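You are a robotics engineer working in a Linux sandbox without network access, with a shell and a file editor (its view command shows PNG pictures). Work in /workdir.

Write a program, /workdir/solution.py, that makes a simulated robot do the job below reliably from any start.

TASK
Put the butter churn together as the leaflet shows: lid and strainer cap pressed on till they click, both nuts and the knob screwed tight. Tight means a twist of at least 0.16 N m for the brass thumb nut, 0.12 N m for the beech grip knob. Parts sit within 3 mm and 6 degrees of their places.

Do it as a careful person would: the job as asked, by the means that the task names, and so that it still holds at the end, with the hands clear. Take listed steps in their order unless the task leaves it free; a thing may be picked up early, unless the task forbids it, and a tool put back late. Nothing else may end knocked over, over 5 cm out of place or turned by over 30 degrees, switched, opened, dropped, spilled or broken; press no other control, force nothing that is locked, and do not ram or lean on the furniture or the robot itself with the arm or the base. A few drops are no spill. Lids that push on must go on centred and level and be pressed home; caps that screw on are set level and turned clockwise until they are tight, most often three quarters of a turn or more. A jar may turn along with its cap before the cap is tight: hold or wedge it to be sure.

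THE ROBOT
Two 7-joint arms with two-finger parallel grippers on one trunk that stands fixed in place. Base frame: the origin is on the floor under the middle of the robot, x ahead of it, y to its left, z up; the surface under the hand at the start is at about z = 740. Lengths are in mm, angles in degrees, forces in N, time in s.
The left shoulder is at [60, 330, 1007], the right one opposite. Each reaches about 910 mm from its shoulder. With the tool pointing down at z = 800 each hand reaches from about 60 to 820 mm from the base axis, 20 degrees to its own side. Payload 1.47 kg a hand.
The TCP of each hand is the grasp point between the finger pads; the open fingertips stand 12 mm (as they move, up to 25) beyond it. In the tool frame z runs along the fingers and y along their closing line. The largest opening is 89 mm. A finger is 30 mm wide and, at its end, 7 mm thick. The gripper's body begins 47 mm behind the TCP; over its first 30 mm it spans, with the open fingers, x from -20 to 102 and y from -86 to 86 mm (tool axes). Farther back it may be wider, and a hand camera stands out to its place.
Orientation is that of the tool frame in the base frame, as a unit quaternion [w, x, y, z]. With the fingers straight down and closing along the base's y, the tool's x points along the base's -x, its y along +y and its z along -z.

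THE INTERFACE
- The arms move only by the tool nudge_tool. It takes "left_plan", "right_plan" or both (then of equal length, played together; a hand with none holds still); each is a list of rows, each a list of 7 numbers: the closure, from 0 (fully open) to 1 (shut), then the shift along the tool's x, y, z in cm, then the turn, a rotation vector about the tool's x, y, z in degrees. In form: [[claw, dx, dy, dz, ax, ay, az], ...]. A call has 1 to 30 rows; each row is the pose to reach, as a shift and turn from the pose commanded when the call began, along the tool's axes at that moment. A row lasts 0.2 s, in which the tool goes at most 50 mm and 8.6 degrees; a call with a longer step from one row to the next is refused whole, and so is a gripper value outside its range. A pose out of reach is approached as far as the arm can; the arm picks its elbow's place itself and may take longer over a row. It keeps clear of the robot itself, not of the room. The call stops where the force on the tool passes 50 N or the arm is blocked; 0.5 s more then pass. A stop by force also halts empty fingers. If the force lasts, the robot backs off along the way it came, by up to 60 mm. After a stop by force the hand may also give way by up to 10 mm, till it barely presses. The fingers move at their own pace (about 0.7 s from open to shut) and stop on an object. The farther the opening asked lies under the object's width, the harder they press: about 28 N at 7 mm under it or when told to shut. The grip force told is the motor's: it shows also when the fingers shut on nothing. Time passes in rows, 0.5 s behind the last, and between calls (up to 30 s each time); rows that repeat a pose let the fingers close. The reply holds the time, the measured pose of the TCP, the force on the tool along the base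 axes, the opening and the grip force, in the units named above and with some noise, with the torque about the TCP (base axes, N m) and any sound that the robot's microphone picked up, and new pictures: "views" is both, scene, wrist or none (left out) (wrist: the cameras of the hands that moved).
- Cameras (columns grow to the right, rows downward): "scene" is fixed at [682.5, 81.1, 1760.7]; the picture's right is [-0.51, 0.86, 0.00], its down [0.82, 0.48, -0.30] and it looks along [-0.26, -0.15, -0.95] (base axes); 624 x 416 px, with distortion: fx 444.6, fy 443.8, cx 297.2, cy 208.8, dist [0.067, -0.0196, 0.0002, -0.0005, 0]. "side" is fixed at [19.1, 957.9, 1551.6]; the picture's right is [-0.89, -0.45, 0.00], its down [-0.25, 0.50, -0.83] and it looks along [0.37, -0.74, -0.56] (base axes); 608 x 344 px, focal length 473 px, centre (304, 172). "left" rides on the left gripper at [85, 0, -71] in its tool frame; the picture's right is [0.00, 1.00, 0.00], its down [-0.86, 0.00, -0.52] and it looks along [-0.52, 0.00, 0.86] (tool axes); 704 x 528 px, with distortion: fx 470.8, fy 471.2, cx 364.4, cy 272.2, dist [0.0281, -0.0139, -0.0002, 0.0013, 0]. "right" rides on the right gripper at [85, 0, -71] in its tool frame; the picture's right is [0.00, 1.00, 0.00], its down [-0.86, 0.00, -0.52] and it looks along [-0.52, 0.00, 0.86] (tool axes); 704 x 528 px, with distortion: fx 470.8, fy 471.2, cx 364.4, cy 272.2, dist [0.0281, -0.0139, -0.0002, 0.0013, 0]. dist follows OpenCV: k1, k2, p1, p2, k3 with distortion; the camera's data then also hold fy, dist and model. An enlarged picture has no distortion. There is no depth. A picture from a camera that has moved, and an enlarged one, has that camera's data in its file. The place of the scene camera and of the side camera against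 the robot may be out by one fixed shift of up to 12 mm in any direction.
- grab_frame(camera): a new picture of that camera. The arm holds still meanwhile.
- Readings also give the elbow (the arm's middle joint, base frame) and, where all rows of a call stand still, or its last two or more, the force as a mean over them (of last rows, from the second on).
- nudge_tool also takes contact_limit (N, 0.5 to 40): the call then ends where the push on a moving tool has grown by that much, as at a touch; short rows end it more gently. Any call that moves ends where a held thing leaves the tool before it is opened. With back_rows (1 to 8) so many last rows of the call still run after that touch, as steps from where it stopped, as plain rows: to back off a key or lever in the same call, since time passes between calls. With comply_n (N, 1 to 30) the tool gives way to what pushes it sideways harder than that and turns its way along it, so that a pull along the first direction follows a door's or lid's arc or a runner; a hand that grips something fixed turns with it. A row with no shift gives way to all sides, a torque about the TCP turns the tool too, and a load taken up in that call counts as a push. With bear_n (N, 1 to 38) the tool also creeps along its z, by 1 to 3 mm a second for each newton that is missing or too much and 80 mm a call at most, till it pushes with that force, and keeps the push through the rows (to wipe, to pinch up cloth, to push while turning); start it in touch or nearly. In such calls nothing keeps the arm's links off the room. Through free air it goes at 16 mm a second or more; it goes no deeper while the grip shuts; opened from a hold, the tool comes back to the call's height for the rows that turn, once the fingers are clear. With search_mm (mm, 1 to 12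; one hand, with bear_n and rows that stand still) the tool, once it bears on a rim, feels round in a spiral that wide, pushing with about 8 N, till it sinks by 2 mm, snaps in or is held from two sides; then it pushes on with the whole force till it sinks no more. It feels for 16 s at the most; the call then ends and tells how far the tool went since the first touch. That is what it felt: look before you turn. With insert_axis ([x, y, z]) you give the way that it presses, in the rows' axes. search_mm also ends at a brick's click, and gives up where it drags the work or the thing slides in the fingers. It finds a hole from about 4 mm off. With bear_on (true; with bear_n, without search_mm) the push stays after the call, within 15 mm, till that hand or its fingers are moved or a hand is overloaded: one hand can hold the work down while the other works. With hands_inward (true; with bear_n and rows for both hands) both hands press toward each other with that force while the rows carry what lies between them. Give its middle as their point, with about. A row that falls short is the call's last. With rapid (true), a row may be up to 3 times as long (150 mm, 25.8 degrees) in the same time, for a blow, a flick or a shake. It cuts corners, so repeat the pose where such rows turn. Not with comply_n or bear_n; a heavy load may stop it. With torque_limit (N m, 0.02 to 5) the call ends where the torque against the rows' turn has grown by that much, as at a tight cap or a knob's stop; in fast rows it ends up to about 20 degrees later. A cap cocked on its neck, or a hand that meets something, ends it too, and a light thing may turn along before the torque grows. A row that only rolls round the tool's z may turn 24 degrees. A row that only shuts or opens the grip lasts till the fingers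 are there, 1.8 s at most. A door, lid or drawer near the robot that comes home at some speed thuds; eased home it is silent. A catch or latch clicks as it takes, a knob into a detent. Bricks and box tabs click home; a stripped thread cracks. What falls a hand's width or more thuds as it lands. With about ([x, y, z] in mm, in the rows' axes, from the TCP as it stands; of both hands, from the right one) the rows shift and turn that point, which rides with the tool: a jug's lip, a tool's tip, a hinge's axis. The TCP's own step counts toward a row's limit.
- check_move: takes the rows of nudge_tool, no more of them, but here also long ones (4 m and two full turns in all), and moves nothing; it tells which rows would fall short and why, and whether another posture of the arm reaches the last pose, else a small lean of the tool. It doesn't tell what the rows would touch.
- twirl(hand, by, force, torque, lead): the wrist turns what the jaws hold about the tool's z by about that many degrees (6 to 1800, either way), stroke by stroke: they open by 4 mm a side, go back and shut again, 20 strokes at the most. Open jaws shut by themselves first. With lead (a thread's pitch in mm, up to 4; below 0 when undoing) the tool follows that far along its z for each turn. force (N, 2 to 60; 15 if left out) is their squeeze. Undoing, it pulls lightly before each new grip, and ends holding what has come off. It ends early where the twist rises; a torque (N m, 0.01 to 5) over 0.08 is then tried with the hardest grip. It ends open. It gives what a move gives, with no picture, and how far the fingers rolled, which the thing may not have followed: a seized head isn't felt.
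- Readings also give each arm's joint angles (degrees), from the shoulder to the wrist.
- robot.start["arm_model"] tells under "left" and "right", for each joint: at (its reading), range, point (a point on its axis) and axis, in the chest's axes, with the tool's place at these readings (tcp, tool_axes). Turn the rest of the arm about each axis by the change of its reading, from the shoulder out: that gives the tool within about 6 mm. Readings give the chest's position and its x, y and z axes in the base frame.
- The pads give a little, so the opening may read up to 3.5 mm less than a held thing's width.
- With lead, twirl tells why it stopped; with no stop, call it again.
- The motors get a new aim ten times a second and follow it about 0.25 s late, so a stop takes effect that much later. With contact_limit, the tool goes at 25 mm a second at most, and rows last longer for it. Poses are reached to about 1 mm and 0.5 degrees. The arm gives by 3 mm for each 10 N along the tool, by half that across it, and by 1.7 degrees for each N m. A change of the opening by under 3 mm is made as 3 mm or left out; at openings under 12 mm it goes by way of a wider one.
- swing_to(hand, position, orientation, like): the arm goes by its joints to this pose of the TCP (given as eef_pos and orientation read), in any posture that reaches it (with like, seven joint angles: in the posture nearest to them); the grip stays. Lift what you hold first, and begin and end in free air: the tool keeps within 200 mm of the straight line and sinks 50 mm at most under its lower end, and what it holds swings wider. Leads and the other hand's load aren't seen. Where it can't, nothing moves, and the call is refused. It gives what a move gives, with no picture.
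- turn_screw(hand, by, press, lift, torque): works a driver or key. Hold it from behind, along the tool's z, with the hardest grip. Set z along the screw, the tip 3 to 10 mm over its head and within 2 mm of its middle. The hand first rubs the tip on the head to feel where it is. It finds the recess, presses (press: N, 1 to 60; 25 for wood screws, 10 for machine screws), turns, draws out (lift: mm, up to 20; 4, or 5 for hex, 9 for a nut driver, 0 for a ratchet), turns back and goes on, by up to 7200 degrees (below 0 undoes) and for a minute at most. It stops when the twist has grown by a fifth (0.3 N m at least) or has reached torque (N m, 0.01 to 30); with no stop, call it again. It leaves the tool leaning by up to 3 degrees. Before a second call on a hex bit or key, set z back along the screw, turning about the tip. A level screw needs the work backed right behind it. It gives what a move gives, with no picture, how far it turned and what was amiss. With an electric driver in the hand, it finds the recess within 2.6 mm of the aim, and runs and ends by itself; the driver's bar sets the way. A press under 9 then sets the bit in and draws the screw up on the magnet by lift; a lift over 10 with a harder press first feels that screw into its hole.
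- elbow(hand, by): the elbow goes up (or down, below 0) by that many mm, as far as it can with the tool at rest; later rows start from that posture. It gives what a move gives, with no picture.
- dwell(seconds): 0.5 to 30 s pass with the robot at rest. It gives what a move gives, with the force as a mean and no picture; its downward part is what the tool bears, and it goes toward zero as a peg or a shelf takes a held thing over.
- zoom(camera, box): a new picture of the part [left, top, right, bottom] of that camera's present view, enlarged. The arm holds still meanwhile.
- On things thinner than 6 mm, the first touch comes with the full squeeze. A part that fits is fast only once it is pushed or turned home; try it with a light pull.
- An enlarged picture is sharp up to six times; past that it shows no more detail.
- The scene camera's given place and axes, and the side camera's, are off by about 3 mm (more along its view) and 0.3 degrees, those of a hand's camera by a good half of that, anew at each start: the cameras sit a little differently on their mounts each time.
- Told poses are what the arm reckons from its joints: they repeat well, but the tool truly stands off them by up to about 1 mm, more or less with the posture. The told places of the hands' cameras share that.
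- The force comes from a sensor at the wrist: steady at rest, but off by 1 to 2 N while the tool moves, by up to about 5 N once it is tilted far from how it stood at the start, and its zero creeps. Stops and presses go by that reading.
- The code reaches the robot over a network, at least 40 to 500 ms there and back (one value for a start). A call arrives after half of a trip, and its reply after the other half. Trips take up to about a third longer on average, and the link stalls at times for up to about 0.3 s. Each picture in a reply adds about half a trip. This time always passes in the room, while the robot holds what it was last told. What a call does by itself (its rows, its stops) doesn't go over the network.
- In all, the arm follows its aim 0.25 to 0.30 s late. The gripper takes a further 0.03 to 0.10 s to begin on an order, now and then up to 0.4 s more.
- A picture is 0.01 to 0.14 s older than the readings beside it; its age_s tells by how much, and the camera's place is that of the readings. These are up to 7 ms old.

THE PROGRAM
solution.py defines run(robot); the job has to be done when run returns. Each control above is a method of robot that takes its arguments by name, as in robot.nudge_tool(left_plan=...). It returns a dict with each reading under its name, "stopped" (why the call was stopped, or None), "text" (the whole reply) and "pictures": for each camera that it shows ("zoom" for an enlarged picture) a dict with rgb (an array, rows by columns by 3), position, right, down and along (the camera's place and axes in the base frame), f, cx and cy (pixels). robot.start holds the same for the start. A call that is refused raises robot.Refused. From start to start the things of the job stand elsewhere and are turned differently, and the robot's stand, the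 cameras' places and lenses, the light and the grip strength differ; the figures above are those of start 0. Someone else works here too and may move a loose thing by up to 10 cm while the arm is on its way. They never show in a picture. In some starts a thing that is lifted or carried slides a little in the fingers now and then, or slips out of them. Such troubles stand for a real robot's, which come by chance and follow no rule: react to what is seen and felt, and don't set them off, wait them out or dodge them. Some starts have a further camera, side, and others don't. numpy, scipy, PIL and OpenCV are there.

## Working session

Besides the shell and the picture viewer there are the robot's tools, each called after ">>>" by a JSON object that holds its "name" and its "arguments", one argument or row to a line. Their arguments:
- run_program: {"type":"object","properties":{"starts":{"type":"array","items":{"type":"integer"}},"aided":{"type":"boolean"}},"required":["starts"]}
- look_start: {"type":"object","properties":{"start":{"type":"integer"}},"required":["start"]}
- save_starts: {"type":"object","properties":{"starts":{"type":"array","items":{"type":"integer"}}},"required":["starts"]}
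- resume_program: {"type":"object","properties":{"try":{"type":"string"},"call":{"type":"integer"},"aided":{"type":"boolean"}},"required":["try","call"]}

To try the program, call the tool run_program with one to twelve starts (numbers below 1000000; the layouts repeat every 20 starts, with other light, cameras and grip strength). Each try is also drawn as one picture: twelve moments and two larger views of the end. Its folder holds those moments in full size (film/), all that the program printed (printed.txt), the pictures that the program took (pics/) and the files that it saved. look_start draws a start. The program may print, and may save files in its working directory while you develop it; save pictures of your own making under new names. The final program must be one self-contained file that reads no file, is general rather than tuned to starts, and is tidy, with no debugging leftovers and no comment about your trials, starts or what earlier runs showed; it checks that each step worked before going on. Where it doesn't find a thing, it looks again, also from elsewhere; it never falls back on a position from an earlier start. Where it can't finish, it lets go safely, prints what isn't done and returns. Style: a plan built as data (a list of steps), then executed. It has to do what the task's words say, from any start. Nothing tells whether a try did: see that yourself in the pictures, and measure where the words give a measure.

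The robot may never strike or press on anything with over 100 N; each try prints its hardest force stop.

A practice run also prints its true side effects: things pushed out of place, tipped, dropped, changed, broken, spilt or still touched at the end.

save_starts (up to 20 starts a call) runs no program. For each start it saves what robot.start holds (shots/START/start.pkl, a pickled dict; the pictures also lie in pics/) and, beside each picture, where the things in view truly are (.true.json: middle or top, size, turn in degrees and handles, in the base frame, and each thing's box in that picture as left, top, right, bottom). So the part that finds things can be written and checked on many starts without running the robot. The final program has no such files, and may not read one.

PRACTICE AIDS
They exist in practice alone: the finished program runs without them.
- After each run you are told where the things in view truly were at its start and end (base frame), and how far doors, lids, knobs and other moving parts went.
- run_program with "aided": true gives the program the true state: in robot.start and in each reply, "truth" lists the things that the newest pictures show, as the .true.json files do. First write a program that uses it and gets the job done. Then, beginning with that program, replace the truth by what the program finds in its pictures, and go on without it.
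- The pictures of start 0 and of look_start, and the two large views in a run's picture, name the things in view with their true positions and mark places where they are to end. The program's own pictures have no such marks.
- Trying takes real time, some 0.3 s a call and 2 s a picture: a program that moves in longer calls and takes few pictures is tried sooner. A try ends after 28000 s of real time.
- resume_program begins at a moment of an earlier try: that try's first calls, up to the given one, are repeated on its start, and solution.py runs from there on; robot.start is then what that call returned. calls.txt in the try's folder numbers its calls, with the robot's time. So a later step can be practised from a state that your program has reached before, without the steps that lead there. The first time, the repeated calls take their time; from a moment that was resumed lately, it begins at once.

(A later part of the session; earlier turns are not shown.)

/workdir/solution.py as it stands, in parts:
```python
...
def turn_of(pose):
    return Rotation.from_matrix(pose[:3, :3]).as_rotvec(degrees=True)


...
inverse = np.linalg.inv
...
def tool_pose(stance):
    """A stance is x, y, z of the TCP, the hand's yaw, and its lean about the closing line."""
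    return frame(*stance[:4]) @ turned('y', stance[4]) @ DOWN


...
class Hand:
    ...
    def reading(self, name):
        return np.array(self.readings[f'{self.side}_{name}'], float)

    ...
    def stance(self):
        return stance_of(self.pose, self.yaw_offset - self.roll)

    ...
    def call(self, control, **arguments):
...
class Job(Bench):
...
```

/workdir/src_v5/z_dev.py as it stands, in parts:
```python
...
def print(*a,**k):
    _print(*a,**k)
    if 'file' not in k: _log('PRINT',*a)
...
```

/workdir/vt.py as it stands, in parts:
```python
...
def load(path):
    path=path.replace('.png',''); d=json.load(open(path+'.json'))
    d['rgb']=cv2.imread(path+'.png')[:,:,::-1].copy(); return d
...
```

```bash
cd /workdir && cat src/d_vision.py; cat build.sh inj.sh exp22.py
```

```text
# ---------------------------------------------------------------- vision


class View:
    """A picture without distortion, as a field of edges.

    Each pixel holds the squared colour gradient as a complex number, so that an edge counts
    the same whichever of its sides is the brighter.
    """

    COLOURS = np.array([[0.33, 0.33, 0.33], [1.2, -1.2, 0], [0, 1.2, -1.2]], np.float32)

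    def __init__(self, picture):
        self.eye = np.array(picture['position'], float)
        axes = np.array([picture['right'], picture['down'], picture['along']], float)
        self.focal = picture['f']
        lens = np.array([[self.focal, 0, picture['cx']],
                         [0, picture.get('fy') or self.focal, picture['cy']], [0, 0, 1]])
        self.matrix = lens @ axes
        rgb = np.asarray(picture['rgb'], np.float32)
        if picture.get('dist') is not None:
            maps = cv2.initUndistortRectifyMap(lens, np.array(picture['dist'], float), None, lens,
                                               rgb.shape[1::-1], cv2.CV_32FC1)
            rgb = cv2.remap(rgb, *maps, cv2.INTER_LINEAR, borderMode=cv2.BORDER_REPLICATE)
        self.rgb = rgb
        self.size = np.array(rgb.shape[1::-1])
        self.colours = np.log(rgb + 25) @ self.COLOURS.T
        self.fields = {}

    def mask(self, things, floor):
        """0 where these things are seen to rise over the floor, else 1."""
        mask = np.ones(self.size[::-1], np.float32)
        for corners in (apply(pose, piece) for shape, pose in things for piece in shape.pieces):
            if corners[:, 2].max() > floor:
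                hull = cv2.convexHull(self.project(corners).clip(-1e4, 1e4).astype(np.int32))
                cv2.fillConvexPoly(mask, hull, 0)
                cv2.polylines(mask, [hull], True, 0, 7)
        return mask

    def field(self, blur):
        """The edges at this blur (px), and the level at which one stands out from the grain."""
        blur = round(max(blur, 0.8), 1)
        if blur not in self.fields:
            soft = cv2.GaussianBlur(self.colours, (0, 0), blur)
            gradient = cv2.Sobel(soft, -1, 1, 0) + 1j * cv2.Sobel(soft, -1, 0, 1)
            edges = ((gradient * blur / 3.2) ** 2).sum(axis=2).astype(np.complex64)
            self.fields[blur] = edges, 6 * np.median(np.abs(edges)) + 0.04 ** 2
        return self.fields[blur]

    def project(self, points):
        image = (np.asarray(points) - self.eye) @ self.matrix.T
        return image[..., :2] / np.maximum(image[..., 2:], 1.0)

    def scale(self, point):
        """Pixels for each mm at this point."""
        return self.focal / ((point - self.eye) @ self.matrix[2])

    def shows(self, pixels, border=3):
        return ((pixels > border) & (pixels < self.size - 1 - border)).all(axis=-1)

    def edge_points(self, shape, pose, count, others):
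        """The shape's outline in the picture: points, their pixels and the normals there."""
        points, runs = shape.outline(pose, self, count, others)
        pixels = self.project(points)
        runs = self.project(points + 0.1 * runs) - pixels
        return points, pixels, runs[:, ::-1] * (1, -1) / (norm(runs, axis=1)[:, None] + 1e-9)

    def extent(self, shape, pose, others=()):
        """A measure for the length of the outline that is to be seen."""
        pixels = self.edge_points(shape, pose, 2000, others)[1]
        return len(np.unique(pixels[self.shows(pixels)] // 4, axis=0)) + 1

    def match(self, pixels, normals, reach, scale):
        """For each pixel the signed way to the likeliest edge along its normal, and its strength."""
        edges, grain = self.field(min(2.5, max(0.2 * scale, reach / 10)))
        steps = np.arange(-math.ceil(2 * reach) - 1, math.ceil(2 * reach) + 2)
        probes = (pixels[:, None] + steps[:, None] * normals[:, None]).astype(np.float32)
        found = cv2.remap(edges.view(np.float32).reshape(*edges.shape, 2), probes, None, cv2.INTER_LINEAR)
        found = found[..., 0] + 1j * found[..., 1]
        across = (found * (normals[:, :1] - 1j * normals[:, 1:]) ** 2).real
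        before, here, after = across[:, :-2], across[:, 1:-1], across[:, 2:]
        peak = (here > before) & (here >= after) & (here > 0)
        ways = steps[1:-1] + 0.5 * (after - before) / np.where(peak, 2 * here - before - after, np.inf)
        strength = peak * here / (np.abs(found[:, 1:-1]) + grain)
        best = (strength * np.abs(here) ** 0.15 * np.exp(-0.5 * (ways / reach) ** 2)).argmax(axis=1)
        rows = np.arange(len(pixels))
        return ways[rows, best], strength[rows, best]


def moved(pose, pivot, change):
    """The pose after a shift (mm) and a turn (degrees) in the pivot's frame."""
    step = np.eye(4)
    step[:3, :3] = Rotation.from_rotvec(change[3:], degrees=True).as_matrix()
    step[:3, 3] = change[:3]
    return pivot @ step @ inverse(pivot) @ pose


def fit(shape, pose, views, slack, others=(), pivot=None, reach=2.5):
    """Moves the pose till the shape's outline lies on the pictures' edges.

    slack says how far it is expected to shift and turn along the six ways of the pivot's
    frame. Gives the pose and the share of the outline that was found there.
    """
    pivot = pose if pivot is None else pivot
    slack, change, score = np.array(slack, float), np.zeros(6), 0.0
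    for reach in np.geomspace(reach, 0.3, 7):
        now = moved(pose, pivot, change)
        probes = [moved(pose, pivot, change + 0.01 * way) @ inverse(now) for way in np.diag(slack)]
        found, total = [], 0
        for view in views:
            points, pixels, normals = view.edge_points(shape, now, 500, others)
            total += len(points)
            inside = view.shows(pixels)
            if inside.sum() < 12:
                continue
            points, pixels, normals = points[inside], pixels[inside], normals[inside]
            scale = view.scale(points.mean(axis=0))
            spread = max(reach * scale, 1.2)
            ways, strength = view.match(pixels, normals, spread, scale)
            slopes = [((view.project(apply(probe, points)) - pixels) * normals).sum(axis=1) * 100
                      for probe in probes]
            found.append(np.column_stack([np.transpose(slopes) / spread, ways / spread, strength]))
        if not found:
            return pose, 0.0
        found = np.vstack(found)
        slopes, misses, strength = found[:, :6], found[:, 6], found[:, 7]
        step, so_far = np.zeros(6), change / np.maximum(slack, 1e-9)
        for width in (1.5, 0.8, 0.5, 0.5):
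            weight = 0.3 * strength / (1 + ((misses - slopes @ step) / width) ** 2) ** 2
            step = np.linalg.solve(slopes.T * weight @ slopes + np.eye(6), slopes.T * weight @ misses - so_far)
        change = change + step * slack
        score = (strength * np.exp(-0.5 * (misses - slopes @ step) ** 2)).sum() / max(len(found), 0.7 * total, 100)
    return moved(pose, pivot, change), float(score)


def grid(*spans, step):
    """Shifts along three axes, up to the given span each."""
    marks = [np.arange(-(span // step), span // step + 1) * step for span in spans]
    return np.stack(np.meshgrid(*marks), axis=-1).reshape(-1, 3)


def search(shape, view, poses, shifts, step, others=(), keep=3, mask=1):
    """Tries each pose with each shift. Gives the few distinct ones that fit the edges best."""
    edges, grain = view.field(0.7 * step * view.scale(apply(poses[len(poses) // 2], shape.middle)))
    edges = np.pad(mask * edges / (np.abs(edges) + grain), 1)
    shifted = (shifts @ view.matrix.T).T.astype(np.float32)[:, :, None]
    hits = []
    for pose in poses:
        points, _, normals = view.edge_points(shape, pose, 120, others)
        if len(points) < 15:
            continue
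        image = ((points - view.eye) @ view.matrix.T).T.astype(np.float32)[:, None] + shifted
        columns, rows = (np.clip(image[k] / np.maximum(image[2], 1) + 1.5, 0, view.size[k] + 1).astype(int)
                         for k in (0, 1))
        scores = (edges[rows, columns] @ (normals[:, 0] - 1j * normals[:, 1]) ** 2).real / len(points)
        hits += [(scores[k], pose, shifts[k]) for k in np.argsort(-scores)[:30]]
    best, marks = [], shape.corners[::max(1, len(shape.corners) // 12)]
    for _, pose, shift in sorted(hits, key=lambda hit: -hit[0]):
        pose = frame(*shift) @ pose
        if all(norm(apply(pose, marks) - apply(other, marks), axis=1).max() > 3 * step for other in best):
            best.append(pose)
            if len(best) == keep:
                break
    return best


def scan(shape, view, poses, spans, keep, mask):
    """The likeliest of these poses, shifted by up to the spans (mm, level) and 45 mm more."""
    step = float(np.clip(shape.radius(poses[0]) / 10, 2, 5))
    half = step * round(45 / step)
    cells = grid(*spans, 0, step=2 * half)
    cells = cells[view.shows(view.project(cells + apply(poses[0], shape.middle)), -1.3 * half)]
    poses = [frame(*cell) @ pose for cell in cells for pose in poses]
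    return search(shape, view, poses, grid(half, half, 0, step=step), step, (), keep, mask) if poses else []


def recognise(shape, views, guess, spans, turn, slack, others):
    """Seeks the shape within these spans (mm) and this turn about the plumb line of the guess.

    Gives the fits that were found. From some sides little shows how a thing is turned, so
    where only a small turn is expected, a fit without one counts for more.
    """
    def refined(pose, reach):
        return fit(shape, pose, views, slack, others, frame(*apply(pose, shape.middle)), reach)

    radius, pivot = shape.radius(guess), frame(*apply(guess, shape.middle))
    step = float(np.clip(radius / 25, 0.6, 4))
    turn = min(turn, shape.period_at(guess) / 2)
    yaws = np.linspace(-turn, turn, 2 * math.ceil(math.radians(turn) * radius / (2 * step)) + 1)
    poses = [moved(guess, pivot, (0, 0, 0, 0, 0, yaw)) for yaw in yaws]
    fits = [refined(pose, 2 * step) for pose in search(shape, views[0], poses, grid(*spans, step=step), step, others)]
    if fits and 0 < turn < 10:
        best = max(fits, key=lambda found: found[1])[0]
        pose, score = refined(frame(*(best - guess)[:3, 3]) @ guess, 1.2)
        fits.append((pose, score + 0.05))
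    return [*fits, refined(guess, 1.5)]


def best_fit(shape, fits):
    pose, score = max(fits, key=lambda found: found[1], default=(None, 0))
    return pose if score > shape.share else None
#!/bin/bash
# usage: build.sh [dev|fast [runs/NNN_startS/state_CCCC.pkl]]
cd /workdir
cat src/[a-y]_*.py > solution.py
if [ -n "$1" ]; then
  if [ "$1" = fast ]; then echo "_FAST=True"; else echo "_FAST=False"; fi >> solution.py
  if [ -n "$2" ]; then python3 -c "print('import pickle as _p; _STATE=_p.loads(%r)'%open('$2','rb').read())"; else echo "_STATE=None"; fi >> solution.py
  cat src/z_dev.py >> solution.py
fi
python3 -m py_compile solution.py
#!/bin/bash
# inj.sh 'python lines'
./build.sh fast $2; echo "_ROWS={};_LEANS={}" >> solution.py; echo "$1" >> solution.py; cat exp22.py >> solution.py; python3 -m py_compile solution.py

import random as _rnd
_rnd.seed()
_TODO={n:_rnd.randint(*_ROWS.get(n,(8,12))) for n in _DROPS}
_play=Hand.play
def _p2(self,rows,**o):
    part=self.load
    if part and part.name in _TODO and self.grasp.mounts:
        k=_TODO[part.name]; _TODO[part.name]-=len(rows)
        if _TODO[part.name]<=0:
            del _TODO[part.name]
            _play(self,rows[:max(k,1)],**o)
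            low=apply(self.pose@self.grip,part.shape.corners)[:,2].min()
            lean=_rnd.choice(_LEANS.get(part.name,[20,30,40]))+self.stance[4] if low>815 else 0
            if part.shape is LID and self.grip[0,0]*0+apply(self.grip,(0,0,0))[0]<0: lean=-lean
            st=self.stance
            if lean: _play(self,[[0,0,0,0,-lean*j/8,0] for j in range(1,9)])
            self.load=None; w=self.opening; self.closure=1-(w+8)/FULL_OPENING; _play(self,[[0]*6]*2); self.closure=1.0
            _play(self,[[0,0,0,0,lean*j/8,0] for j in range(1,9)]); self.load=part
            self.call('grab_frame',camera='scene')
            _log('INJECT',part.name,'lean',lean,'low %.0f'%low,st,_truth(part.shape,frame(*st[:3])))
            raise Trouble(f'the {part.name} slipped out of the fingers')
    return _play(self,rows,**o)
Hand.play=_p2
_co=Job.carry_out
class _Stop(Exception): pass
_pr=print
def print(*a,**k):
    _pr(*a,**k)
    if 'file' not in k and 'Trouble' in str(a[0]):
        _S['tr']=_S.get('tr',0)+(3 if 'not found' in a[0] else 1)
        if _S['tr']>4: _S['tr']=-99; raise _Stop()
def _co2(self,*a):
    _S['tr']=0
    try: ok=_co(self,*a)
    except _Stop: ok=False
    if not ok:
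        _log('GIVEUP',a[1:]); _pr('GIVEUP',a[1]); self.finish(); self.parts[a[1]].side='none'; PLAN_SKIP.add(a[1])
    return True
PLAN_SKIP=set()
def _co3(self,*a):
    return True if a[1] in PLAN_SKIP else _co2(self,*a)
Job.carry_out=_co3
```

```bash
cd /workdir && ls runs | tail -8; cat lr; cat src/z_dev.py | head -120; ./lr 063_start301 1095 1135 220
```

```text
061_start224
062_start221
063_start300
063_start301
063_start302
063_start303
063_start304
063_start305
#!/bin/bash
# lr RUN from to [width]: log lines between two call numbers, without routine stops
./lg $1 400 | awk -v a=$2 -v b=$3 '$1>=a && $1<=b' | grep -v "touch\[\]" | sed 's/ 0\. \]/]/g; s/ 0\.\]/]/g' | cut -c1-${4:-150}

# ================= practice logging (not part of the final program)
import time as _time
np.set_printoptions(precision=1, suppress=True, linewidth=200)
_N={'glass churn jar':JAR,'beech dasher':DASHER,'brass washer':WASHER,'brass pinion':PINION,'crank wheel':WHEEL,'red bearing bar':BAR,'red churn lid':LID,'brass thumb nut':NUT,'white strainer cap':CAP,'beech grip knob':KNOB,'washer rest':REST,'dasher block':BLOCK,'leaflet':LEAFLET}
_S={'n':0,'truth':[],'clock':0,'score':0}
_LOG=open('log.txt','w')
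def _log(*a): print('%4d %5.0f'%(_S['n'],_S['clock']),*a,file=_LOG,flush=True)
_print=print
def print(*a,**k):
    _print(*a,**k)
    if 'file' not in k: _log('PRINT',*a)
def _show(p): return None if p is None else np.array([*p[:3,3],yaw_of(p),tilt_of(p)])
def _truth(shape,pose):
    shape={**{id(s):PINION for s in LYING_PINIONS},id(LYING_NUT):NUT,id(UPTURNED_NUT):NUT,id(OPEN_CAP):CAP}.get(id(shape),shape)
    c=[t for t in _S['truth'] if _N.get(t['name']) is shape]
    if not c: return ''
    t=min(c,key=lambda t:norm(np.array(t['centre'][:2])-pose[:2,3]))
    off={id(LID):5.5,id(WHEEL):11.5}.get(id(shape),0); a=np.radians(t['yaw'])
    return 'TRUE %s'%np.array([t['centre'][0]-off*np.cos(a),t['centre'][1]-off*np.sin(a),t['foot_top_z'][0],t['yaw'],t['tilt']])
_call=Hand.call
_TQ=[]
def _c(self,control,**a):
    r=_call(self,control,**a); _S['n']+=1; _S['clock']=r.get('clock',_S['clock'])
    _TQ.append(r.get(self.side+'_wrist_torque',[0,0,0])[2])
    t=r.get('truth')
    if t and r.get('pictures'): _S['truth']=t['things'] if isinstance(t,dict) else t
    if r.get(self.side+'_gripper_force',0)>5: _S['F']=r[self.side+'_gripper_force']
    extra=[l[:200] for l in r['text'].split('\n') if l.startswith('heard') or 'reach' in l or 'search' in l or 'felt' in l]
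    if r['stopped'] and 'held thing' in r['stopped'] and self.load: _log('SLIP',self.load.name,self.stance,control)
    if r['stopped'] or extra or control=='swing_to' or 'search_mm' in a: _log('   ',self.side,control,[k for k in a if 'plan' not in k],(r['stopped'] or '')[:60],extra,self.stance,'F',self.reading('ft_force'),'w',self.opening,'J',self.reading('joint angles').round())
    return r
Hand.call=_c
_bf=best_fit
def best_fit(shape,fits):
    _S['score']=max([f[1] for f in fits],default=0); _S['best']=max(fits,key=lambda f:f[1],default=(None,0))[0]; return _bf(shape,fits)
_sight=Bench.sight
def _s(self,hand,part,guess,*a,**k):
    p=_sight(self,hand,part,guess,*a,**k)
    _log('  sight' if p is not None else '  MISS ',part.name,'%.2f'%_S['score'],_show(_S['best']),'guess',_show(guess),_truth(part.shape,guess)); return p
Bench.sight=_s
_cg=Job.check_grip
def _g(self,hand):
    g=hand.grip.copy(); part=hand.load
    try: return _cg(self,hand)
    finally:
        b=_S['best']
        if b is not None:
            d=inverse(hand.pose)@b; at=np.array(hand.grasp.at)
            _log('  grip',part.name,'%.2f'%_S['score'],'d',apply(d,at)-apply(g,at),Rotation.from_matrix(d[:3,:3]@g[:3,:3].T).as_rotvec(degrees=True),'at',apply(g,at),'SLID' if not np.allclose(g,hand.grip) else '','w',hand.opening,'F',hand.reading('gripper_force'),_show(b),_truth(part.shape,b))
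Job.check_grip=_g
def _wrap(cls,name,after=None):
    f=getattr(cls,name)
    def w(self,*a,**k):
        r=f(self,*a,**k); _log(' ',name,after(self,r,*a)); return r
    setattr(cls,name,w)
_wrap(Hand,'calibrate',lambda s,r:(s.side,r,round(_S['score'],2),s.camera_fix[:3,3]))
_rm=Bench.roomiest
def _rm2(self,*a):
    r=_rm(self,*a); _S.setdefault('rooms',[]).append(round(float(r[1]),1)); return r
Bench.roomiest=_rm2
_cgr=Job.choose_grasp
def _cgr2(self,hand,part):
    _S['rooms']=[]; r=None
    try: r=_cgr(self,hand,part)
    finally: _log('  choose',part.name,'tilt',part.posture.tilt,_S['rooms'],r and r[1])
    return r
Job.choose_grasp=_cgr2
_wrap(Job,'free_spot',lambda s,r,h:(r[0],r[1].tilt,_show(r[2])))
_wrap(Job,'miss',lambda s,r,h:(h.load.name,(h.pose@h.grip)[:3,3]-s.seat_pose(h.load)[:3,3]))
_do=Job.draw_out
def _do2(self,hand):
    a=hand.stance; w=hand.opening; _do(self,hand); _log('  took',hand.load.name,'w',w,'drawn',(hand.stance-a)[:3].round())
Job.draw_out=_do2
_rec=recognise
def recognise(shape,*a):
    f=_rec(shape,*a); _S.setdefault('rec',[]).append(max([x[1] for x in f],default=0)); return f
_idf=Bench.identify
def _idf2(self,hand,part,place,*a,**k):
    _S['rec']=[]; r=_idf(self,hand,part,place,*a,**k)
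    _log('  found' if r else '  none ',part.name,' '.join('%.2f'%x for x in _S['rec']),_show(part.pose if r else place),_truth(part.shape,place) if r else ''); return r
Bench.identify=_idf2
_wrap(Job,'lower_onto',lambda s,r,h,p:(p.name,r,'off',(h.pose@h.grip)[:3,3]-s.seat_pose(p)[:3,3],h.stance,h.reading('ft_force')))
_wrap(Job,'tighten',lambda s,r,h,*a:(round(float(r),2),'F',_S.get('F'),' '.join('%d'%(100*q) for q in _TQ[-24:])))
_wrap(Job,'hold_churn',lambda s,r,h:(h.opening,h.reading('ft_force'),h.reading('joint angles').round()))
_go=Hand.go
def _gg(self,goal,*a,**k):
    _S['depth']=_S.get('depth',0)+1
    if _S['depth']>1: _log('   SHORT',self.side,'goal',goal,'at',self.stance,'J',self.reading('joint angles').round(),self.readings['text'][:150].replace('\n',' | '))
    try: return _go(self,goal,*a,**k)
    finally: _S['depth']-=1
Hand.go=_gg
import pickle as _pk, glob as _gl
def _save(job,index):
    st={'index':index,'n':_S['n'],'parts':{k:(p.pose,p.mounted,p.clicks,p.postures.index(p.posture),p.fallen) for k,p in job.parts.items()},
        'hands':{k:{a:(getattr(h,a) if a!='load' else h.load and h.load.name) for a in ('closure','drift','camera_fix','yaw_offset','mount','lens_pose','load','grip','clicks')} for k,h in job.hands.items()},
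        'lens':{k:h.lens and (h.lens.eye,h.lens.matrix,h.lens.focal,h.lens.size) for k,h in job.hands.items()},'readings':{k:v for k,v in job.hands['left'].readings.items() if k.startswith(('left_','right_'))}}
    _pk.dump(st,open('state_%04d.pkl'%_S['n'],'wb'))
def _step(f,index):
    def w(self,*a):
        _log('STEP',f.__name__,a); _save(self,index); return f(self,*a)
    w.__name__=f.__name__; return w
PLAN[:]=[(_step(s[0],i),*s[1:]) for i,s in enumerate(PLAN) if not(_FAST and s[0].__name__=='screw_tight') and (not _STATE or i>=_STATE['index'])]
if _STATE:
    _init=Bench.__init__
    def _i(self,robot):
        robot.start={**_STATE['readings'],**robot.start}
        _init(self,robot); _S['n']=_STATE['n']
        for k,(pose,m,c,*x) in _STATE['parts'].items():
            p=self.parts[k]; p.pose,p.mounted,p.clicks=pose,m,c
            if x: p.posture,p.fallen=p.postures[x[0]],x[1]
        for k,d in _STATE['hands'].items():
            h=self.hands[k]; h.__dict__.update(d); h.load=h.load and self.parts[h.load]
            if _STATE['lens'][k]:
                h.lens=View.__new__(View); h.lens.eye,h.lens.matrix,h.lens.focal,h.lens.size=_STATE['lens'][k]
    Bench.__init__=_i
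1104 2237 choose knob tilt 0 [18.0] [560. 240. 795.6 240.]
1107 2242 found knob 0.87 0.20 [560.1 239.2 740.6 -90.2] TRUE [560. 238. 740. 23.]
1107 2242 choose knob tilt 0 [18.0] [560.1 239.2 796.2 239.8]
1110 2248 sight knob 0.82 [560.1 239.3 740.9 -90.6] TRUE [560. 238. 740. 23.]
1111 2250 took knob w 30.0 drawn [0. 0.]
1115 2261 left [] the force on the tool passed i [] [503.4 21.9 1060.8 236.4 138.1] F [-1.9 1.7 4. ] w 30.0 J [76. 57. -25. 91. -91. 126. 129.]
1115 2261 PRINT Trouble: the left hand was stopped: the force on the tool passed its limit at 56 N (the readings are from after the stop); the commanded pose is now the measured one.
1119 2272 left [] ['left hand out of reach, approached as far as the arm can: row 14 (row 14: joint 5, 6 at its end (1 is at the shoulder); short by 4.0 mm and 2.0 degrees)'] [343.3 316.5 1126. 44.7 9.9] F [0.6 0.2 0.4] 
1119 2272 SHORT left goal [330 340 1130 30 0] at [343.3 316.5 1126. 44.7 9.9] J [54. -3. -54. 95. -175. -94. 45.] clock: 2271.6 | left_eef_pos: [343.8, 315.6, 1126.2] | left_orientation: [-0.081, -0.379, 0.921, -0.034] |
1123 2276 none lid 0.00 0.00 0.00 0.00 [509.8 7.6 869. -121.6 2.1] 
1124 2276 none lid 0.22 0.21 0.22 0.23 [813.4 274.2 869.9 -80.4] 
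1125 2276 none lid 0.21 0.20 0.19 0.19 [843. 211.2 870.1 -62.] 
1126 2276 none lid 0.20 0.21 0.21 0.23 [829.6 274.4 870. -65.9] 
1127 2276 none lid 0.16 0.24 0.23 0.24 [790.4 239.1 870. -98.4] 
1128 2276 none lid 0.20 0.23 0.23 0.30 [818.8 294.2 869.9 -88.3] 
1129 2276 none lid 0.14 0.26 0.13 0.18 [550.2 172.6 870. -92.] 
1130 2276 found block 0.41 [463.6 157.6 740.3 21.7] TRUE [462. 159. 740. -68.]
1131 2295 left [] ['left hand out of reach, approached as far as the arm can: row 7 (row 7: joint 5, 6 at its end (1 is at the shoulder); short by 21.0 mm and 2.0 degrees)'] [392.7 111.2 1131.2 8.2 -0.3] F [0.4 0.4] w 29
1131 2295 SHORT left goal [420 20 1130 0 0] at [392.7 111.2 1131.2 8.2 -0.3] J [-136. -18. 164. 68. -175. -95. 38.] clock: 2294.6 | left_eef_pos: [392.8, 111.4, 1131.2] | left_orientation: [0.003, -0.072, 0.997, -0.004] 
1132 2295 left [] ['left hand out of reach, approached as far as the arm can: row 1 (row 1: joint 5, 6 at its end (1 is at the shoulder); short by 26.0 mm and 2.0 degrees)'] [394.2 105.3 1130.7 7.7 -0.7] F [0.5 0.2 0.2] 
1132 2295 SHORT left goal [420 20 1130 0 0] at [394.2 105.3 1130.7 7.7 -0.7] J [-136. -18. 164. 67. -175. -94. 38.] clock: 2295.4 | left_eef_pos: [394.3, 105.5, 1130.7] | left_orientation: [0.007, -0.068, 0.998, -0.007] 
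1133 2296 left [] ['left hand out of reach, approached as far as the arm can: row 1 (row 1: joint 5, 6 at its end (1 is at the shoulder); short by 26.0 mm and 2.0 degrees)'] [394.6 101.1 1130.9 7.3 -0.6] F [0.4 0.3 -0.1]
1133 2296 PRINT Trouble: swing_to was refused: it found no way there; nothing moved.
```

```bash
cd /workdir && ./lr 063_start301 1075 1104 220; sed -n '1095,1120p' runs/063_start301/calls.txt | cut -c1-260; ./lg 063_start301 400 | awk '$1>=1110 && $1<=1116' | cut -c1-330
```

```text
1076 2172 free_spot (([540. , 272.2, 766.6, 90. , -0.3]), 80, ([540. , 260. , 740. , 89.8,]))
1082 2185 choose knob tilt 80 [18.0] [540.1 282.4 769.9 269.8 -25. ]
1088 2198 found knob 0.10 0.84 [538.1 234.5 748.7 89.7 80. ] TRUE [538. 260. 729. -176. 80.]
1088 2198 choose knob tilt 80 [18.0] [538.3 283.9 769.7 269.7 -25. ]
1091 2205 took knob w 29.6 drawn [0. 0.]
1093 2210 free_spot (([560. , 252. , 791.7, 90. , 54.8]), 0, ([560., 240., 740., -90.,]))
1104 2237 choose knob tilt 0 [18.0] [560. 240. 795.6 240.]
1095 2217.7 s nudge_tool
1096 2220.2 s nudge_tool
1097 2223.6 s nudge_tool
1098 2224.8 s nudge_tool
1099 2226.3 s nudge_tool
1100 2228.1 s nudge_tool
1101 2229.7 s nudge_tool
1102 2232.0 s nudge_tool
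1103 2235.4 s nudge_tool
1104 2236.7 s nudge_tool
1105 2239.9 s nudge_tool
1106 2242.2 s nudge_tool
1107 2242.2 s zoom
1108 2244.5 s nudge_tool
1109 2247.8 s nudge_tool
1110 2247.8 s zoom
1111 2249.7 s nudge_tool
1112 2251.9 s nudge_tool
1113 2254.3 s nudge_tool
1114 2260.1 s nudge_tool
1115 2261.3 s nudge_tool
1116 2262.5 s nudge_tool
1117 2263.8 s nudge_tool
1118 2268.0 s nudge_tool
1119 2271.6 s nudge_tool
1120 2275.1 s nudge_tool
1110 2248 sight knob 0.82 [560.1 239.3 740.9 -90.6 0. ] TRUE [560. 238. 740. 23. 0.]
1111 2250 took knob w 30.0 drawn [0. 0. 0.]
1115 2261 left [] the force on the tool passed i [] [503.4 21.9 1060.8 236.4 138.1] F [-1.9 1.7 4. ] w 30.0 J [76. 57. -25. 91. -91. 126. 129.]
1115 2261 PRINT Trouble: the left hand was stopped: the force on the tool passed its limit at 56 N (the readings are from after the stop); the commanded pose is now the measured one.
```

```bash
cd /workdir && python3 - <<'E'
import pickle,json,numpy as np
s=pickle.load(open('shots/0/start.pkl','rb'))
print(s.keys())
print(json.dumps(s['arm_model'],default=lambda o:o.tolist())[:3000])
E
ls runs/063_start301 | head -30
```

```text
dict_keys(['stopped', 'text', 'clock', 'left_eef_pos', 'left_orientation', 'left_ft_force', 'left_wrist_torque', 'left_gripper_width', 'left_gripper_force', 'left_joint angles', 'left_elbow', 'right_eef_pos', 'right_orientation', 'right_ft_force', 'right_wrist_torque', 'right_gripper_width', 'right_gripper_force', 'right_joint angles', 'right_elbow', 'chest position', 'chest axes', 'pictures', 'arm_model'])
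{"left": {"at": [38.77, -16.04, -2.31, 112.1, -0.61, 84.05, -143.41], "range": [[-175.0, 175.0], [-116.0, 118.0], [-175.0, 175.0], [-3.0, 181.0], [-175.0, 175.0], [-95.0, 178.0], [-175.0, 175.0]], "point": [[60.0, 330.0, 0.0], [60.0, 330.0, 0.0], [-3.1, 380.7, 281.6], [37.5, 350.8, 296.1], [318.0, 143.5, 336.9], [318.0, 143.5, 336.9], [378.8, 98.2, 239.8]], "axis": [[0.0, 0.0, -1.0], [0.6262, 0.7797, 0.0], [0.2155, -0.173, -0.9611], [0.5954, 0.8033, -0.0111], [-0.7982, 0.5931, 0.1057], [0.5964, 0.8027, -0.0006], [0.002, -0.0007, 1.0]], "slides": [false, false, false, false, false, false, false], "tcp": [378.5, 98.3, 90.0], "tool_axes": [[-1.0, 0.0004, 0.002], [0.0004, 1.0, 0.0007], [-0.002, 0.0007, -1.0]]}, "right": {"at": [80.64, -32.08, -47.22, 121.66, -23.32, 82.17, -138.53], "range": [[-175.0, 175.0], [-116.0, 118.0], [-175.0, 175.0], [-3.0, 181.0], [-175.0, 175.0], [-95.0, 178.0], [-175.0, 175.0]], "point": [[60.0, -330.0, 0.0], [60.0, -330.0, 0.0], [34.7, -483.5, 248.3], [77.6, -460.0, 267.2], [359.1, -251.4, 290.6], [359.1, -251.4, 290.6], [416.1, -201.2, 193.5]], "axis": [[0.0, 0.0, 1.0], [-0.9867, 0.1626, 0.0], [-0.0863, -0.524, 0.8473], [-0.5691, 0.724, 0.3898], [0.7414, 0.6568, -0.1376], [-0.6634, 0.7483, -0.0025], [0.0006, -0.0028, -1.0]], "slides": [false, false, false, false, false, false, false], "tcp": [416.2, -201.6, 43.7], "tool_axes": [[-1.0, -0.0016, -0.0006], [-0.0016, 1.0, -0.0028], [0.0006, -0.0028, -1.0]]}}
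calls.txt
film
film.png
log.txt
pics
printed.txt
solution.py
state_0006.pkl
state_0025.pkl
state_0038.pkl
state_0062.pkl
state_0108.pkl
state_0199.pkl
state_0255.pkl
state_0275.pkl
state_0308.pkl
state_0356.pkl
state_0386.pkl
state_0411.pkl
state_0443.pkl
state_0482.pkl
state_0507.pkl
state_0540.pkl
state_0546.pkl
state_0698.pkl
state_0718.pkl
state_0788.pkl
state_0891.pkl
state_0922.pkl
state_0951.pkl
```

```bash
cd /workdir && cp -r src src_v6 && ./build.sh && cat > /tmp/expA.py <<'E'

def run(robot):
    np.set_printoptions(precision=1, suppress=True, linewidth=200)
    job = Job(robot)
    h = job.hands['left']
    print('stance', h.stance, 'J', h.reading('joint angles'), 'elbow', h.reading('elbow'))
    print('right', job.hands['right'].stance, job.hands['right'].reading('joint angles'))
    goal = np.array([520, 40, h.stance[2], 180, 0.])
    for yaw in (180, 200, 240):
        goal[3] = yaw
        path = np.linspace(h.stance, goal, 12)[1:]
        steps = inverse(h.pose) @ np.array([tool_pose(s) for s in path])
        plan = [[h.closure, *(float(v) / 10 for v in s[:3, 3]), *map(float, turn_of(s))] for s in steps]
        r = robot.check_move(left_plan=plan)
        print(yaw, {k: v for k, v in r.items() if k != 'pictures'})
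    for by in (50, 50, 100):
        r = h.call('elbow', hand='left', by=by)
        print('elbow', by, r['text'][:100], r['stopped'], h.stance, 'J', h.reading('joint angles'), 'elbow', h.reading('elbow'))
        print([l for l in r['text'].splitlines() if not l.startswith(('left_', 'right_'))])
E
cat /tmp/expA.py >> solution.py
```

```text
(no output)
```

>>> {"name": "resume_program", "arguments": {
  "try": "063_start301",
  "call": 1113,
  "aided": true
}}

```text
start 301: the program ran to its end; ended at 2259 s after 6 calls; force stops 0; side effects: ch bearing on the floor; ch nut1 on the floor; ch knob is still touched; picture: runs/064_start301/film.png
truly, at the start (base frame, mm): glass churn jar middle [523.0, 17.0, 811.0], turned -96.0 degrees; beech dasher middle [462.0, 158.0, 828.0], turned -48.0 degrees; brass washer middle [533.0, -271.0, 755.0], turned -84.0 degrees; brass pinion middle [439.0, -171.0, 748.0], turned -114.0 degrees; crank wheel middle [526.0, -146.0, 795.0], turned -94.0 degrees; red bearing bar middle [376.0, -124.0, 749.0], turned 33.0 degrees; red churn lid middle [628.0, 283.0, 786.0], turned -89.0 degrees; brass thumb nut middle [586.0, -245.0, 748.0], turned -108.0 degrees; brass thumb nut middle [526.0, -330.0, 748.0], turned -101.0 degrees; white strainer cap middle [378.0, 260.0, 748.0], turned -63.0 degrees; beech grip knob middle [510.0, 333.0, 768.0], turned -97.0 degrees; washer rest middle [533.0, -271.0, 747.0], turned -84.0 degrees; dasher block middle [462.0, 158.0, 753.0], turned -68.0 degrees; leaflet middle [765.0, -37.0, 873.0], turned -91.0 degrees
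truly, at the end (base frame, mm): glass churn jar middle [523.0, 17.0, 811.0], turned -96.0 degrees; beech dasher middle [523.0, 17.0, 830.0], turned -4.0 degrees; brass washer middle [523.0, 17.0, 892.0], turned -79.0 degrees; brass pinion middle [523.0, 17.0, 901.0], turned -9.0 degrees; crank wheel middle [522.0, -51.0, 925.0], turned -180.0 degrees; red bearing bar middle [-235.0, -312.0, 13.0], turned -45.0 degrees; red churn lid middle [523.0, 12.0, 917.0], turned -89.0 degrees; brass thumb nut middle [535.0, -123.0, 748.0], turned -178.0 degrees; brass thumb nut middle [493.0, -454.0, 12.0], turned 161.0 degrees; white strainer cap middle [487.0, 30.0, 895.0], turned -111.0 degrees; beech grip knob middle [561.0, 237.0, 1057.0], turned 23.0 degrees; dasher block middle [462.0, 159.0, 753.0], turned -68.0 degrees; washer rest middle [532.0, -267.0, 747.0], turned -84.0 degrees; leaflet middle [766.0, -37.0, 873.0], turned -90.0 degrees
13.0], 'size': [26.0, 70.0, 19.0], 'yaw': -45.0, 'tilt': 90, 'foot_top_z': [0.0, 26.0]}, {'name': 'red churn lid', 'centre': [523.0, 12.0, 917.0], 'size': [122.0, 113.0, 93.0], 'yaw': -89.0, 'tilt': 0, 'foot_top_z': [870.0, 963.0]}, {'name': 'brass thumb nut', 'centre': [535.0, -123.0, 748.0], 'size': [23.0, 23.0, 17.0], 'yaw': -178.0, 'tilt': 0, 'foot_top_z': [740.0, 757.0]}, {'name': 'brass thumb nut', 'centre': [493.0, -454.0, 12.0], 'size': [23.0, 23.0, 17.0], 'yaw': 161.0, 'tilt': 90, 'foot_top_z': [-1.0, 24.0]}, {'name': 'white strainer cap', 'centre': [487.0, 30.0, 895.0], 'size': [23.0, 23.0, 17.0], 'yaw': -111.0, 'tilt': 0, 'foot_top_z': [887.0, 904.0]}, {'name': 'beech grip knob', 'centre': [561.0, 237.0, 1057.0], 'size': [30.0, 30.0, 55.0], 'yaw': 23.0, 'tilt': 0, 'foot_top_z': [1029.0, 1084.0]}, {'name': 'dasher block',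 'centre': [462.0, 159.0, 753.0], 'size': [80.0, 80.0, 26.0], 'yaw': -68.0, 'tilt': 0, 'foot_top_z': [740.0, 766.0]}, {'name': 'washer rest', 'centre': [532.0, -267.0, 747.0], 'size': [50.0, 40.0, 14.0], 'yaw': -84.0, 'tilt': 0, 'foot_top_z': [740.0, 754.0]}, {'name': 'leaflet', 'centre': [766.0, -37.0, 873.0], 'size': [420.0, 193.0, 265.0], 'yaw': -90.0, 'tilt': 0, 'foot_top_z': [740.0, 1005.0]}]}
elbow 50 clock: 2256.7
left_eef_pos: [561.9, 237.7, 1085.6]
left_orientation: [-0.001, 0.867, 0.498, -0.002]
 None [ 561.9  237.7 1085.6 -120.3   -0.1] J [ 33.8   7.4 -25.6  89.2   3.3  84.3  67.8] elbow [ 143.1  301.9 1291. ]
['clock: 2256.7', 'left hand out of reach, approached as far as the arm can: row 1', 'chest position: [0.1, -0.1, 1007.0]', 'chest axes: [[1.0, 0.0, 0.0], [0.0, 1.0, 0.0], [0.0, 0.0, 1.0]]']
elbow 50 clock: 2257.6
left_eef_pos: [561.9, 237.7, 1085.7]
left_orientation: [-0.001, 0.867, 0.498, -0.002]
 None [ 561.9  237.7 1085.7 -120.3   -0.1] J [ 33.8   7.4 -25.6  89.2   3.3  84.3  67.8] elbow [ 143.1  301.9 1291. ]
['clock: 2257.6', 'left hand out of reach, approached as far as the arm can: row 1', 'chest position: [0.1, -0.1, 1007.0]', 'chest axes: [[1.0, 0.0, 0.0], [0.0, 1.0, 0.0], [0.0, 0.0, 1.0]]']
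elbow 100 clock: 2258.6
left_eef_pos: [561.9, 237.7, 1085.7]
left_orientation: [-0.001, 0.867, 0.498, -0.002]
 None [ 561.9  237.7 1085.7 -120.3   -0.1] J [ 33.8   7.4 -25.6  89.2   3.3  84.3  67.8] elbow [ 143.1  301.9 1291. ]
['clock: 2258.6', 'left hand out of reach, approached as far as the arm can: row 1', 'chest position: [0.1, -0.1, 1007.0]', 'chest axes: [[1.0, 0.0, 0.0], [0.0, 1.0, 0.0], [0.0, 0.0, 1.0]]']
```

```bash
cd /workdir && python3 - <<'E'
import re
t=open('runs/064_start301/printed.txt').read()
for l in t.splitlines():
    l=re.sub(r"'truth'.*","",l)
    print(l[:900])
E
```

```text
stance [ 561.7  237.7 1085.7 -120.3   -0.2] J [ 33.8   7.4 -25.6  89.3   3.3  84.3  67.8] elbow [ 143.1  301.9 1291. ]
right [ 390.1 -340.8 1085.2 -160.1   -0.2] [ -0.8 -28.5  -0.8 124.3  -0.4  84.3 -21.3]
180 {'stopped': None, 'text': 'left hand would fall short: row 6, 7 (row 6: joint 7 at its end (1 is at the shoulder); short by 17.0 mm and 25.0 degrees; another posture of the arm reaches the last pose)', 'left hand would fall short': 'row 6, 7 (row 6: joint 7 at its end (1 is at the shoulder); short by 17.0 mm and 25.0 degrees; another posture of the arm reaches the last pose)', 
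200 {'stopped': None, 'text': 'left hand would fall short: row 5, 6, 7 (row 5: joint 7 at its end (1 is at the shoulder); short by 4.0 mm and 6.0 degrees; another posture of the arm reaches the last pose)', 'left hand would fall short': 'row 5, 6, 7 (row 5: joint 7 at its end (1 is at the shoulder); short by 4.0 mm and 6.0 degrees; another posture of the arm reaches the last pose)', 
240 {'stopped': None, 'text': 'left hand would fall short: row 5, 6 (row 5: joint 7 at its end (1 is at the shoulder); short by 13.0 mm and 23.0 degrees; another posture of the arm reaches the last pose)', 'left hand would fall short': 'row 5, 6 (row 5: joint 7 at its end (1 is at the shoulder); short by 13.0 mm and 23.0 degrees; another posture of the arm reaches the last pose)', 
elbow 50 clock: 2256.7
left_eef_pos: [561.9, 237.7, 1085.6]
left_orientation: [-0.001, 0.867, 0.498, -0.002]
 None [ 561.9  237.7 1085.6 -120.3   -0.1] J [ 33.8   7.4 -25.6  89.2   3.3  84.3  67.8] elbow [ 143.1  301.9 1291. ]
['clock: 2256.7', 'left hand out of reach, approached as far as the arm can: row 1', 'chest position: [0.1, -0.1, 1007.0]', 'chest axes: [[1.0, 0.0, 0.0], [0.0, 1.0, 0.0], [0.0, 0.0, 1.0]]']
elbow 50 clock: 2257.6
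left_eef_pos: [561.9, 237.7, 1085.7]
left_orientation: [-0.001, 0.867, 0.498, -0.002]
 None [ 561.9  237.7 1085.7 -120.3   -0.1] J [ 33.8   7.4 -25.6  89.2   3.3  84.3  67.8] elbow [ 143.1  301.9 1291. ]
['clock: 2257.6', 'left hand out of reach, approached as far as the arm can: row 1', 'chest position: [0.1, -0.1, 1007.0]', 'chest axes: [[1.0, 0.0, 0.0], [0.0, 1.0, 0.0], [0.0, 0.0, 1.0]]']
elbow 100 clock: 2258.6
left_eef_pos: [561.9, 237.7, 1085.7]
left_orientation: [-0.001, 0.867, 0.498, -0.002]
 None [ 561.9  237.7 1085.7 -120.3   -0.1] J [ 33.8   7.4 -25.6  89.2   3.3  84.3  67.8] elbow [ 143.1  301.9 1291. ]
['clock: 2258.6', 'left hand out of reach, approached as far as the arm can: row 1', 'chest position: [0.1, -0.1, 1007.0]', 'chest axes: [[1.0, 0.0, 0.0], [0.0, 1.0, 0.0], [0.0, 0.0, 1.0]]']
```

```bash
cd /workdir && ./lg 063_start304 260 | grep -n -i "washer" | head -50; ./lg 063_start305 220 | grep -i "knob" | head -30
```

```text
7: 17 27 found washer 0.81 [605.5 -257.7 754.1 74.7 0. ] TRUE [607. -257. 754. -105. 0.]
52: 116 230 STEP put_on ('washer',)
53: 116 230 choose washer tilt 0 [18.0] [605.5 -257.7 776.5 -175.3 0. ]
54: 119 235 sight washer 0.86 [608.7 -258.8 754. 74.9 0. ] TRUE [607. -257. 754. -105. 0.]
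55: 119 235 choose washer tilt 0 [18.0] [608.7 -258.8 776.5 -175.1 0. ]
56: 122 240 sight washer 0.87 [608.9 -258.8 754.3 74.9 0. ] TRUE [607. -257. 754. -105. 0.]
57: 123 242 took washer w 21.9 drawn [0. 0. 0.]
58: 131 258 INJECT washer lean 20.010808725419913 low 959 [481.6 14.3 979.7 -85.8 0. ] TRUE [484. -7. 890. 9. 173.]
59: 131 258 PRINT Trouble: the washer slipped out of the fingers.
67: 148 273 MISS washer 0.33 [483.2 13.7 888.7 -91.7 0.3] TRUE [484. -7. 890. 9. 173.]
68: 149 273 none washer 0.12 0.13 [610.1 -259.3 754.5 75.1 0. ] 
69: 150 273 none washer 0.14 0.21 [306.2 -386.2 740. -179.8 0. ] 
70: 151 273 none washer 0.16 0.22 [508.1 -27.1 886.3 120.6 0. ] 
71: 152 273 none washer 0.13 0.16 [342.9 205.6 767. 179.6 0. ] 
72: 153 273 none washer 0.12 0.17 [305.8 -516.8 740. -150.4 0. ] 
73: 154 273 none washer 0.14 0.15 [306.8 -18. 740. 179.9 0. ] 
74: 155 273 none washer 0.16 0.19 [601.8 -241.6 746.5 0.1 0. ] 
75: 159 298 MISS washer 0.00 [483.3 13.7 885. -91.7 0.4] 
76: 160 298 none washer 0.13 0.14 [610.1 -259.3 754.5 75.1 0. ] 
77: 161 298 none washer 0.17 0.18 [620.8 -240.9 746.5 0.1 0. ] 
78: 162 298 none washer 0.75 0.73 [392.5 -324.6 740. -0. 0. ] 
79: 163 298 none washer 0.16 0.17 [598.2 -239. 746.5 -0. 0. ] 
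80: 164 298 none washer 0.68 0.69 [460.3 -245.6 740. 0.1 0. ] 
81: 168 313 MISS washer 0.00 [483.3 13.7 885. -91.7 0.4] 
82: 169 313 none washer 0.11 0.16 [610.1 -259.3 754.5 75.1 0. ] 
83: 170 313 none washer 0.69 0.66 [394.5 -324.8 740. 0.1 0. ] 
84: 171 313 none washer 0.14 0.17 [598.7 -242.2 746.5 -0. 0. ] 
85: 172 313 none washer 0.19 0.31 [449.1 -95.8 740. 0.8 0. ] 
86: 173 313 none washer 0.58 0.59 [458.3 -249.4 740.1 29.8 0. ] 
87: 174 313 none washer 0.15 0.15 [614.6 -246.4 746.4 0. 0. ] 
88: 175 313 none washer 0.33 0.27 [374.7 -139.5 740. -0. 0. ] 
89: 179 331 MISS washer 0.31 [483.3 14. 887.6 -91.7 0.4] TRUE [484. -7. 890. 9. 173.]
90: 180 331 none washer 0.13 0.14 [610.1 -259.3 754.5 75.1 0. ] 
91: 181 331 found washer 0.69 0.61 [486.3 -7.8 886.2 90.4 0. ] TRUE [484. -7. 890. 9. 173.]
92: 181 331 STEP put_on ('washer',)
93: 181 331 choose washer tilt 0 [-8.3, -2.3, -2.8, -2.8] [486.3 -7.8 908.7 -89.6 0. ]
94: 184 348 found washer 0.74 0.69 0.69 0.69 0.69 0.68 0.57 0.57 0.56 0.59 [484.9 -11.3 886.1 90.1 0. ] TRUE [484. -7. 890. 9. 173.]
95: 184 348 choose washer tilt 0 [-8.2, -5.1, -1.2, -1.2] [484.9 -2.3 908.5 -269.9 -0. ]
97: 191 367 MISS washer 0.73 [484.9 -11.5 885.8 90.1 0. ] TRUE [484. -7. 890. 9. 173.]
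98: 191 367 PRINT Trouble: the washer is not between the fingers.
117: 220 386 none washer 0.00 0.00 [484.9 -11.3 886.1 90.1 0. ] 
118: 221 386 none washer 0.13 0.14 [608. -257.1 754.8 75.1 0. ] 
119: 222 386 none washer 0.16 0.17 [619.9 -240.5 746.8 90.1 0. ] 
120: 223 386 none washer 0.16 0.18 [597.2 -239.8 746.8 0. 0. ] 
121: 224 386 none washer 0.68 0.69 [460.1 -246. 740. 0. 0. ] 
122: 225 386 none washer 0.71 0.67 [391.1 -324.7 740. -0. 0. ] 
139: 245 425 none washer 0.00 0.00 [484.9 -11.3 886.1 90.1 0. ] 
140: 246 425 none washer 0.13 0.15 [608. -257.1 754.8 75.1 0. ] 
141: 247 425 none washer 0.28 0.30 [450.1 -97.2 740. -0.3 0. ] 
142: 248 425 none washer 0.15 0.17 [607.2 -272.7 746.8 -0. 0. ] 
 36 54 found knob 0.81 [604.2 364.6 740.3 2. 0. ] TRUE [603. 363. 740. -81. 0.]
 894 2072 found knob 0.83 [603. 365.5 740.5 0.4 0. ] TRUE [603. 363. 740. -81. 0.]
 979 2236 STEP put_on ('knob',)
 979 2236 choose knob tilt 0 [18.0] [603. 365.5 796.1 150.4 0. ]
 984 2246 sight knob 0.81 [603.2 363. 740.8 1. 0. ] TRUE [603. 363. 740. -81. 0.]
 984 2246 choose knob tilt 0 [18.0] [603.2 363. 796.4 151. 0. ]
 987 2250 sight knob 0.74 [603.2 362.9 740.7 1.2 0. ] TRUE [603. 363. 740. -81. 0.]
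 988 2252 took knob w 29.6 drawn [0. 0. 0.]
 995 2265 INJECT knob lean 0.07198503546182063 low 1002 [538.3 215.3 1058.1 210.8 0.1] TRUE [496. 289. 740. 76. 180.]
 995 2265 PRINT Trouble: the knob slipped out of the fingers.
1003 2271 MISS knob 0.16 [474.6 68. 904.6 -89. 0.4] TRUE [496. 289. 740. 76. 180.]
1004 2271 none knob 0.22 0.34 [486.6 295.6 740. -25.2 0. ] 
1005 2271 none knob 0.17 0.30 [450.3 305.1 740. 176.6 0. ] 
1006 2271 none knob 0.24 0.25 [507.7 285.4 740. -0.2 0. ] 
1007 2271 none knob 0.15 0.20 [448.9 189. 766.9 -177. 0. ] 
1008 2271 none knob 0.23 0.22 [500.3 290.4 740. 0.1 0. ] 
1009 2271 none knob 0.13 0.21 [471.2 187. 766.9 -177.5 0. ] 
1013 2287 MISS knob 0.00 [474.7 67.9 882. -89.2 0. ] TRUE [496. 289. 740. 76. 180.]
1014 2287 none knob 0.38 0.25 [498. 286. 740. -0.4 0. ] 
1015 2287 none knob 0.37 0.24 [485.6 296. 740. -29. 0. ] 
1016 2287 none knob 0.37 0.26 [507.5 284. 740. 152.2 0. ] 
1017 2287 none knob 0.21 0.25 [497. 302.3 740. -91. 0. ] 
1018 2287 none knob 0.23 0.25 [502.7 301.1 740. -117.6 0. ] 
1019 2287 none knob 0.19 0.25 [490.6 300.7 740. -60.9 0. ] 
1023 2300 MISS knob 0.00 [474.7 67.9 882. -89.2 0. ] TRUE [496. 289. 740. 76. 180.]
1024 2300 none knob 0.21 0.28 [499.7 290.1 740. 174.8 0. ] 
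1025 2300 none knob 0.25 0.37 [507.9 289.1 739.9 179.9 0. ] 
1026 2300 none knob 0.25 0.24 [482.5 290.3 740. 0.1 0. ] 
1027 2300 none knob 0.17 0.30 [454.3 302.9 740. -27. 0. ] 
1028 2300 none knob 0.10 0.25 [436.3 307.6 740. -32.5 0. ] 
```

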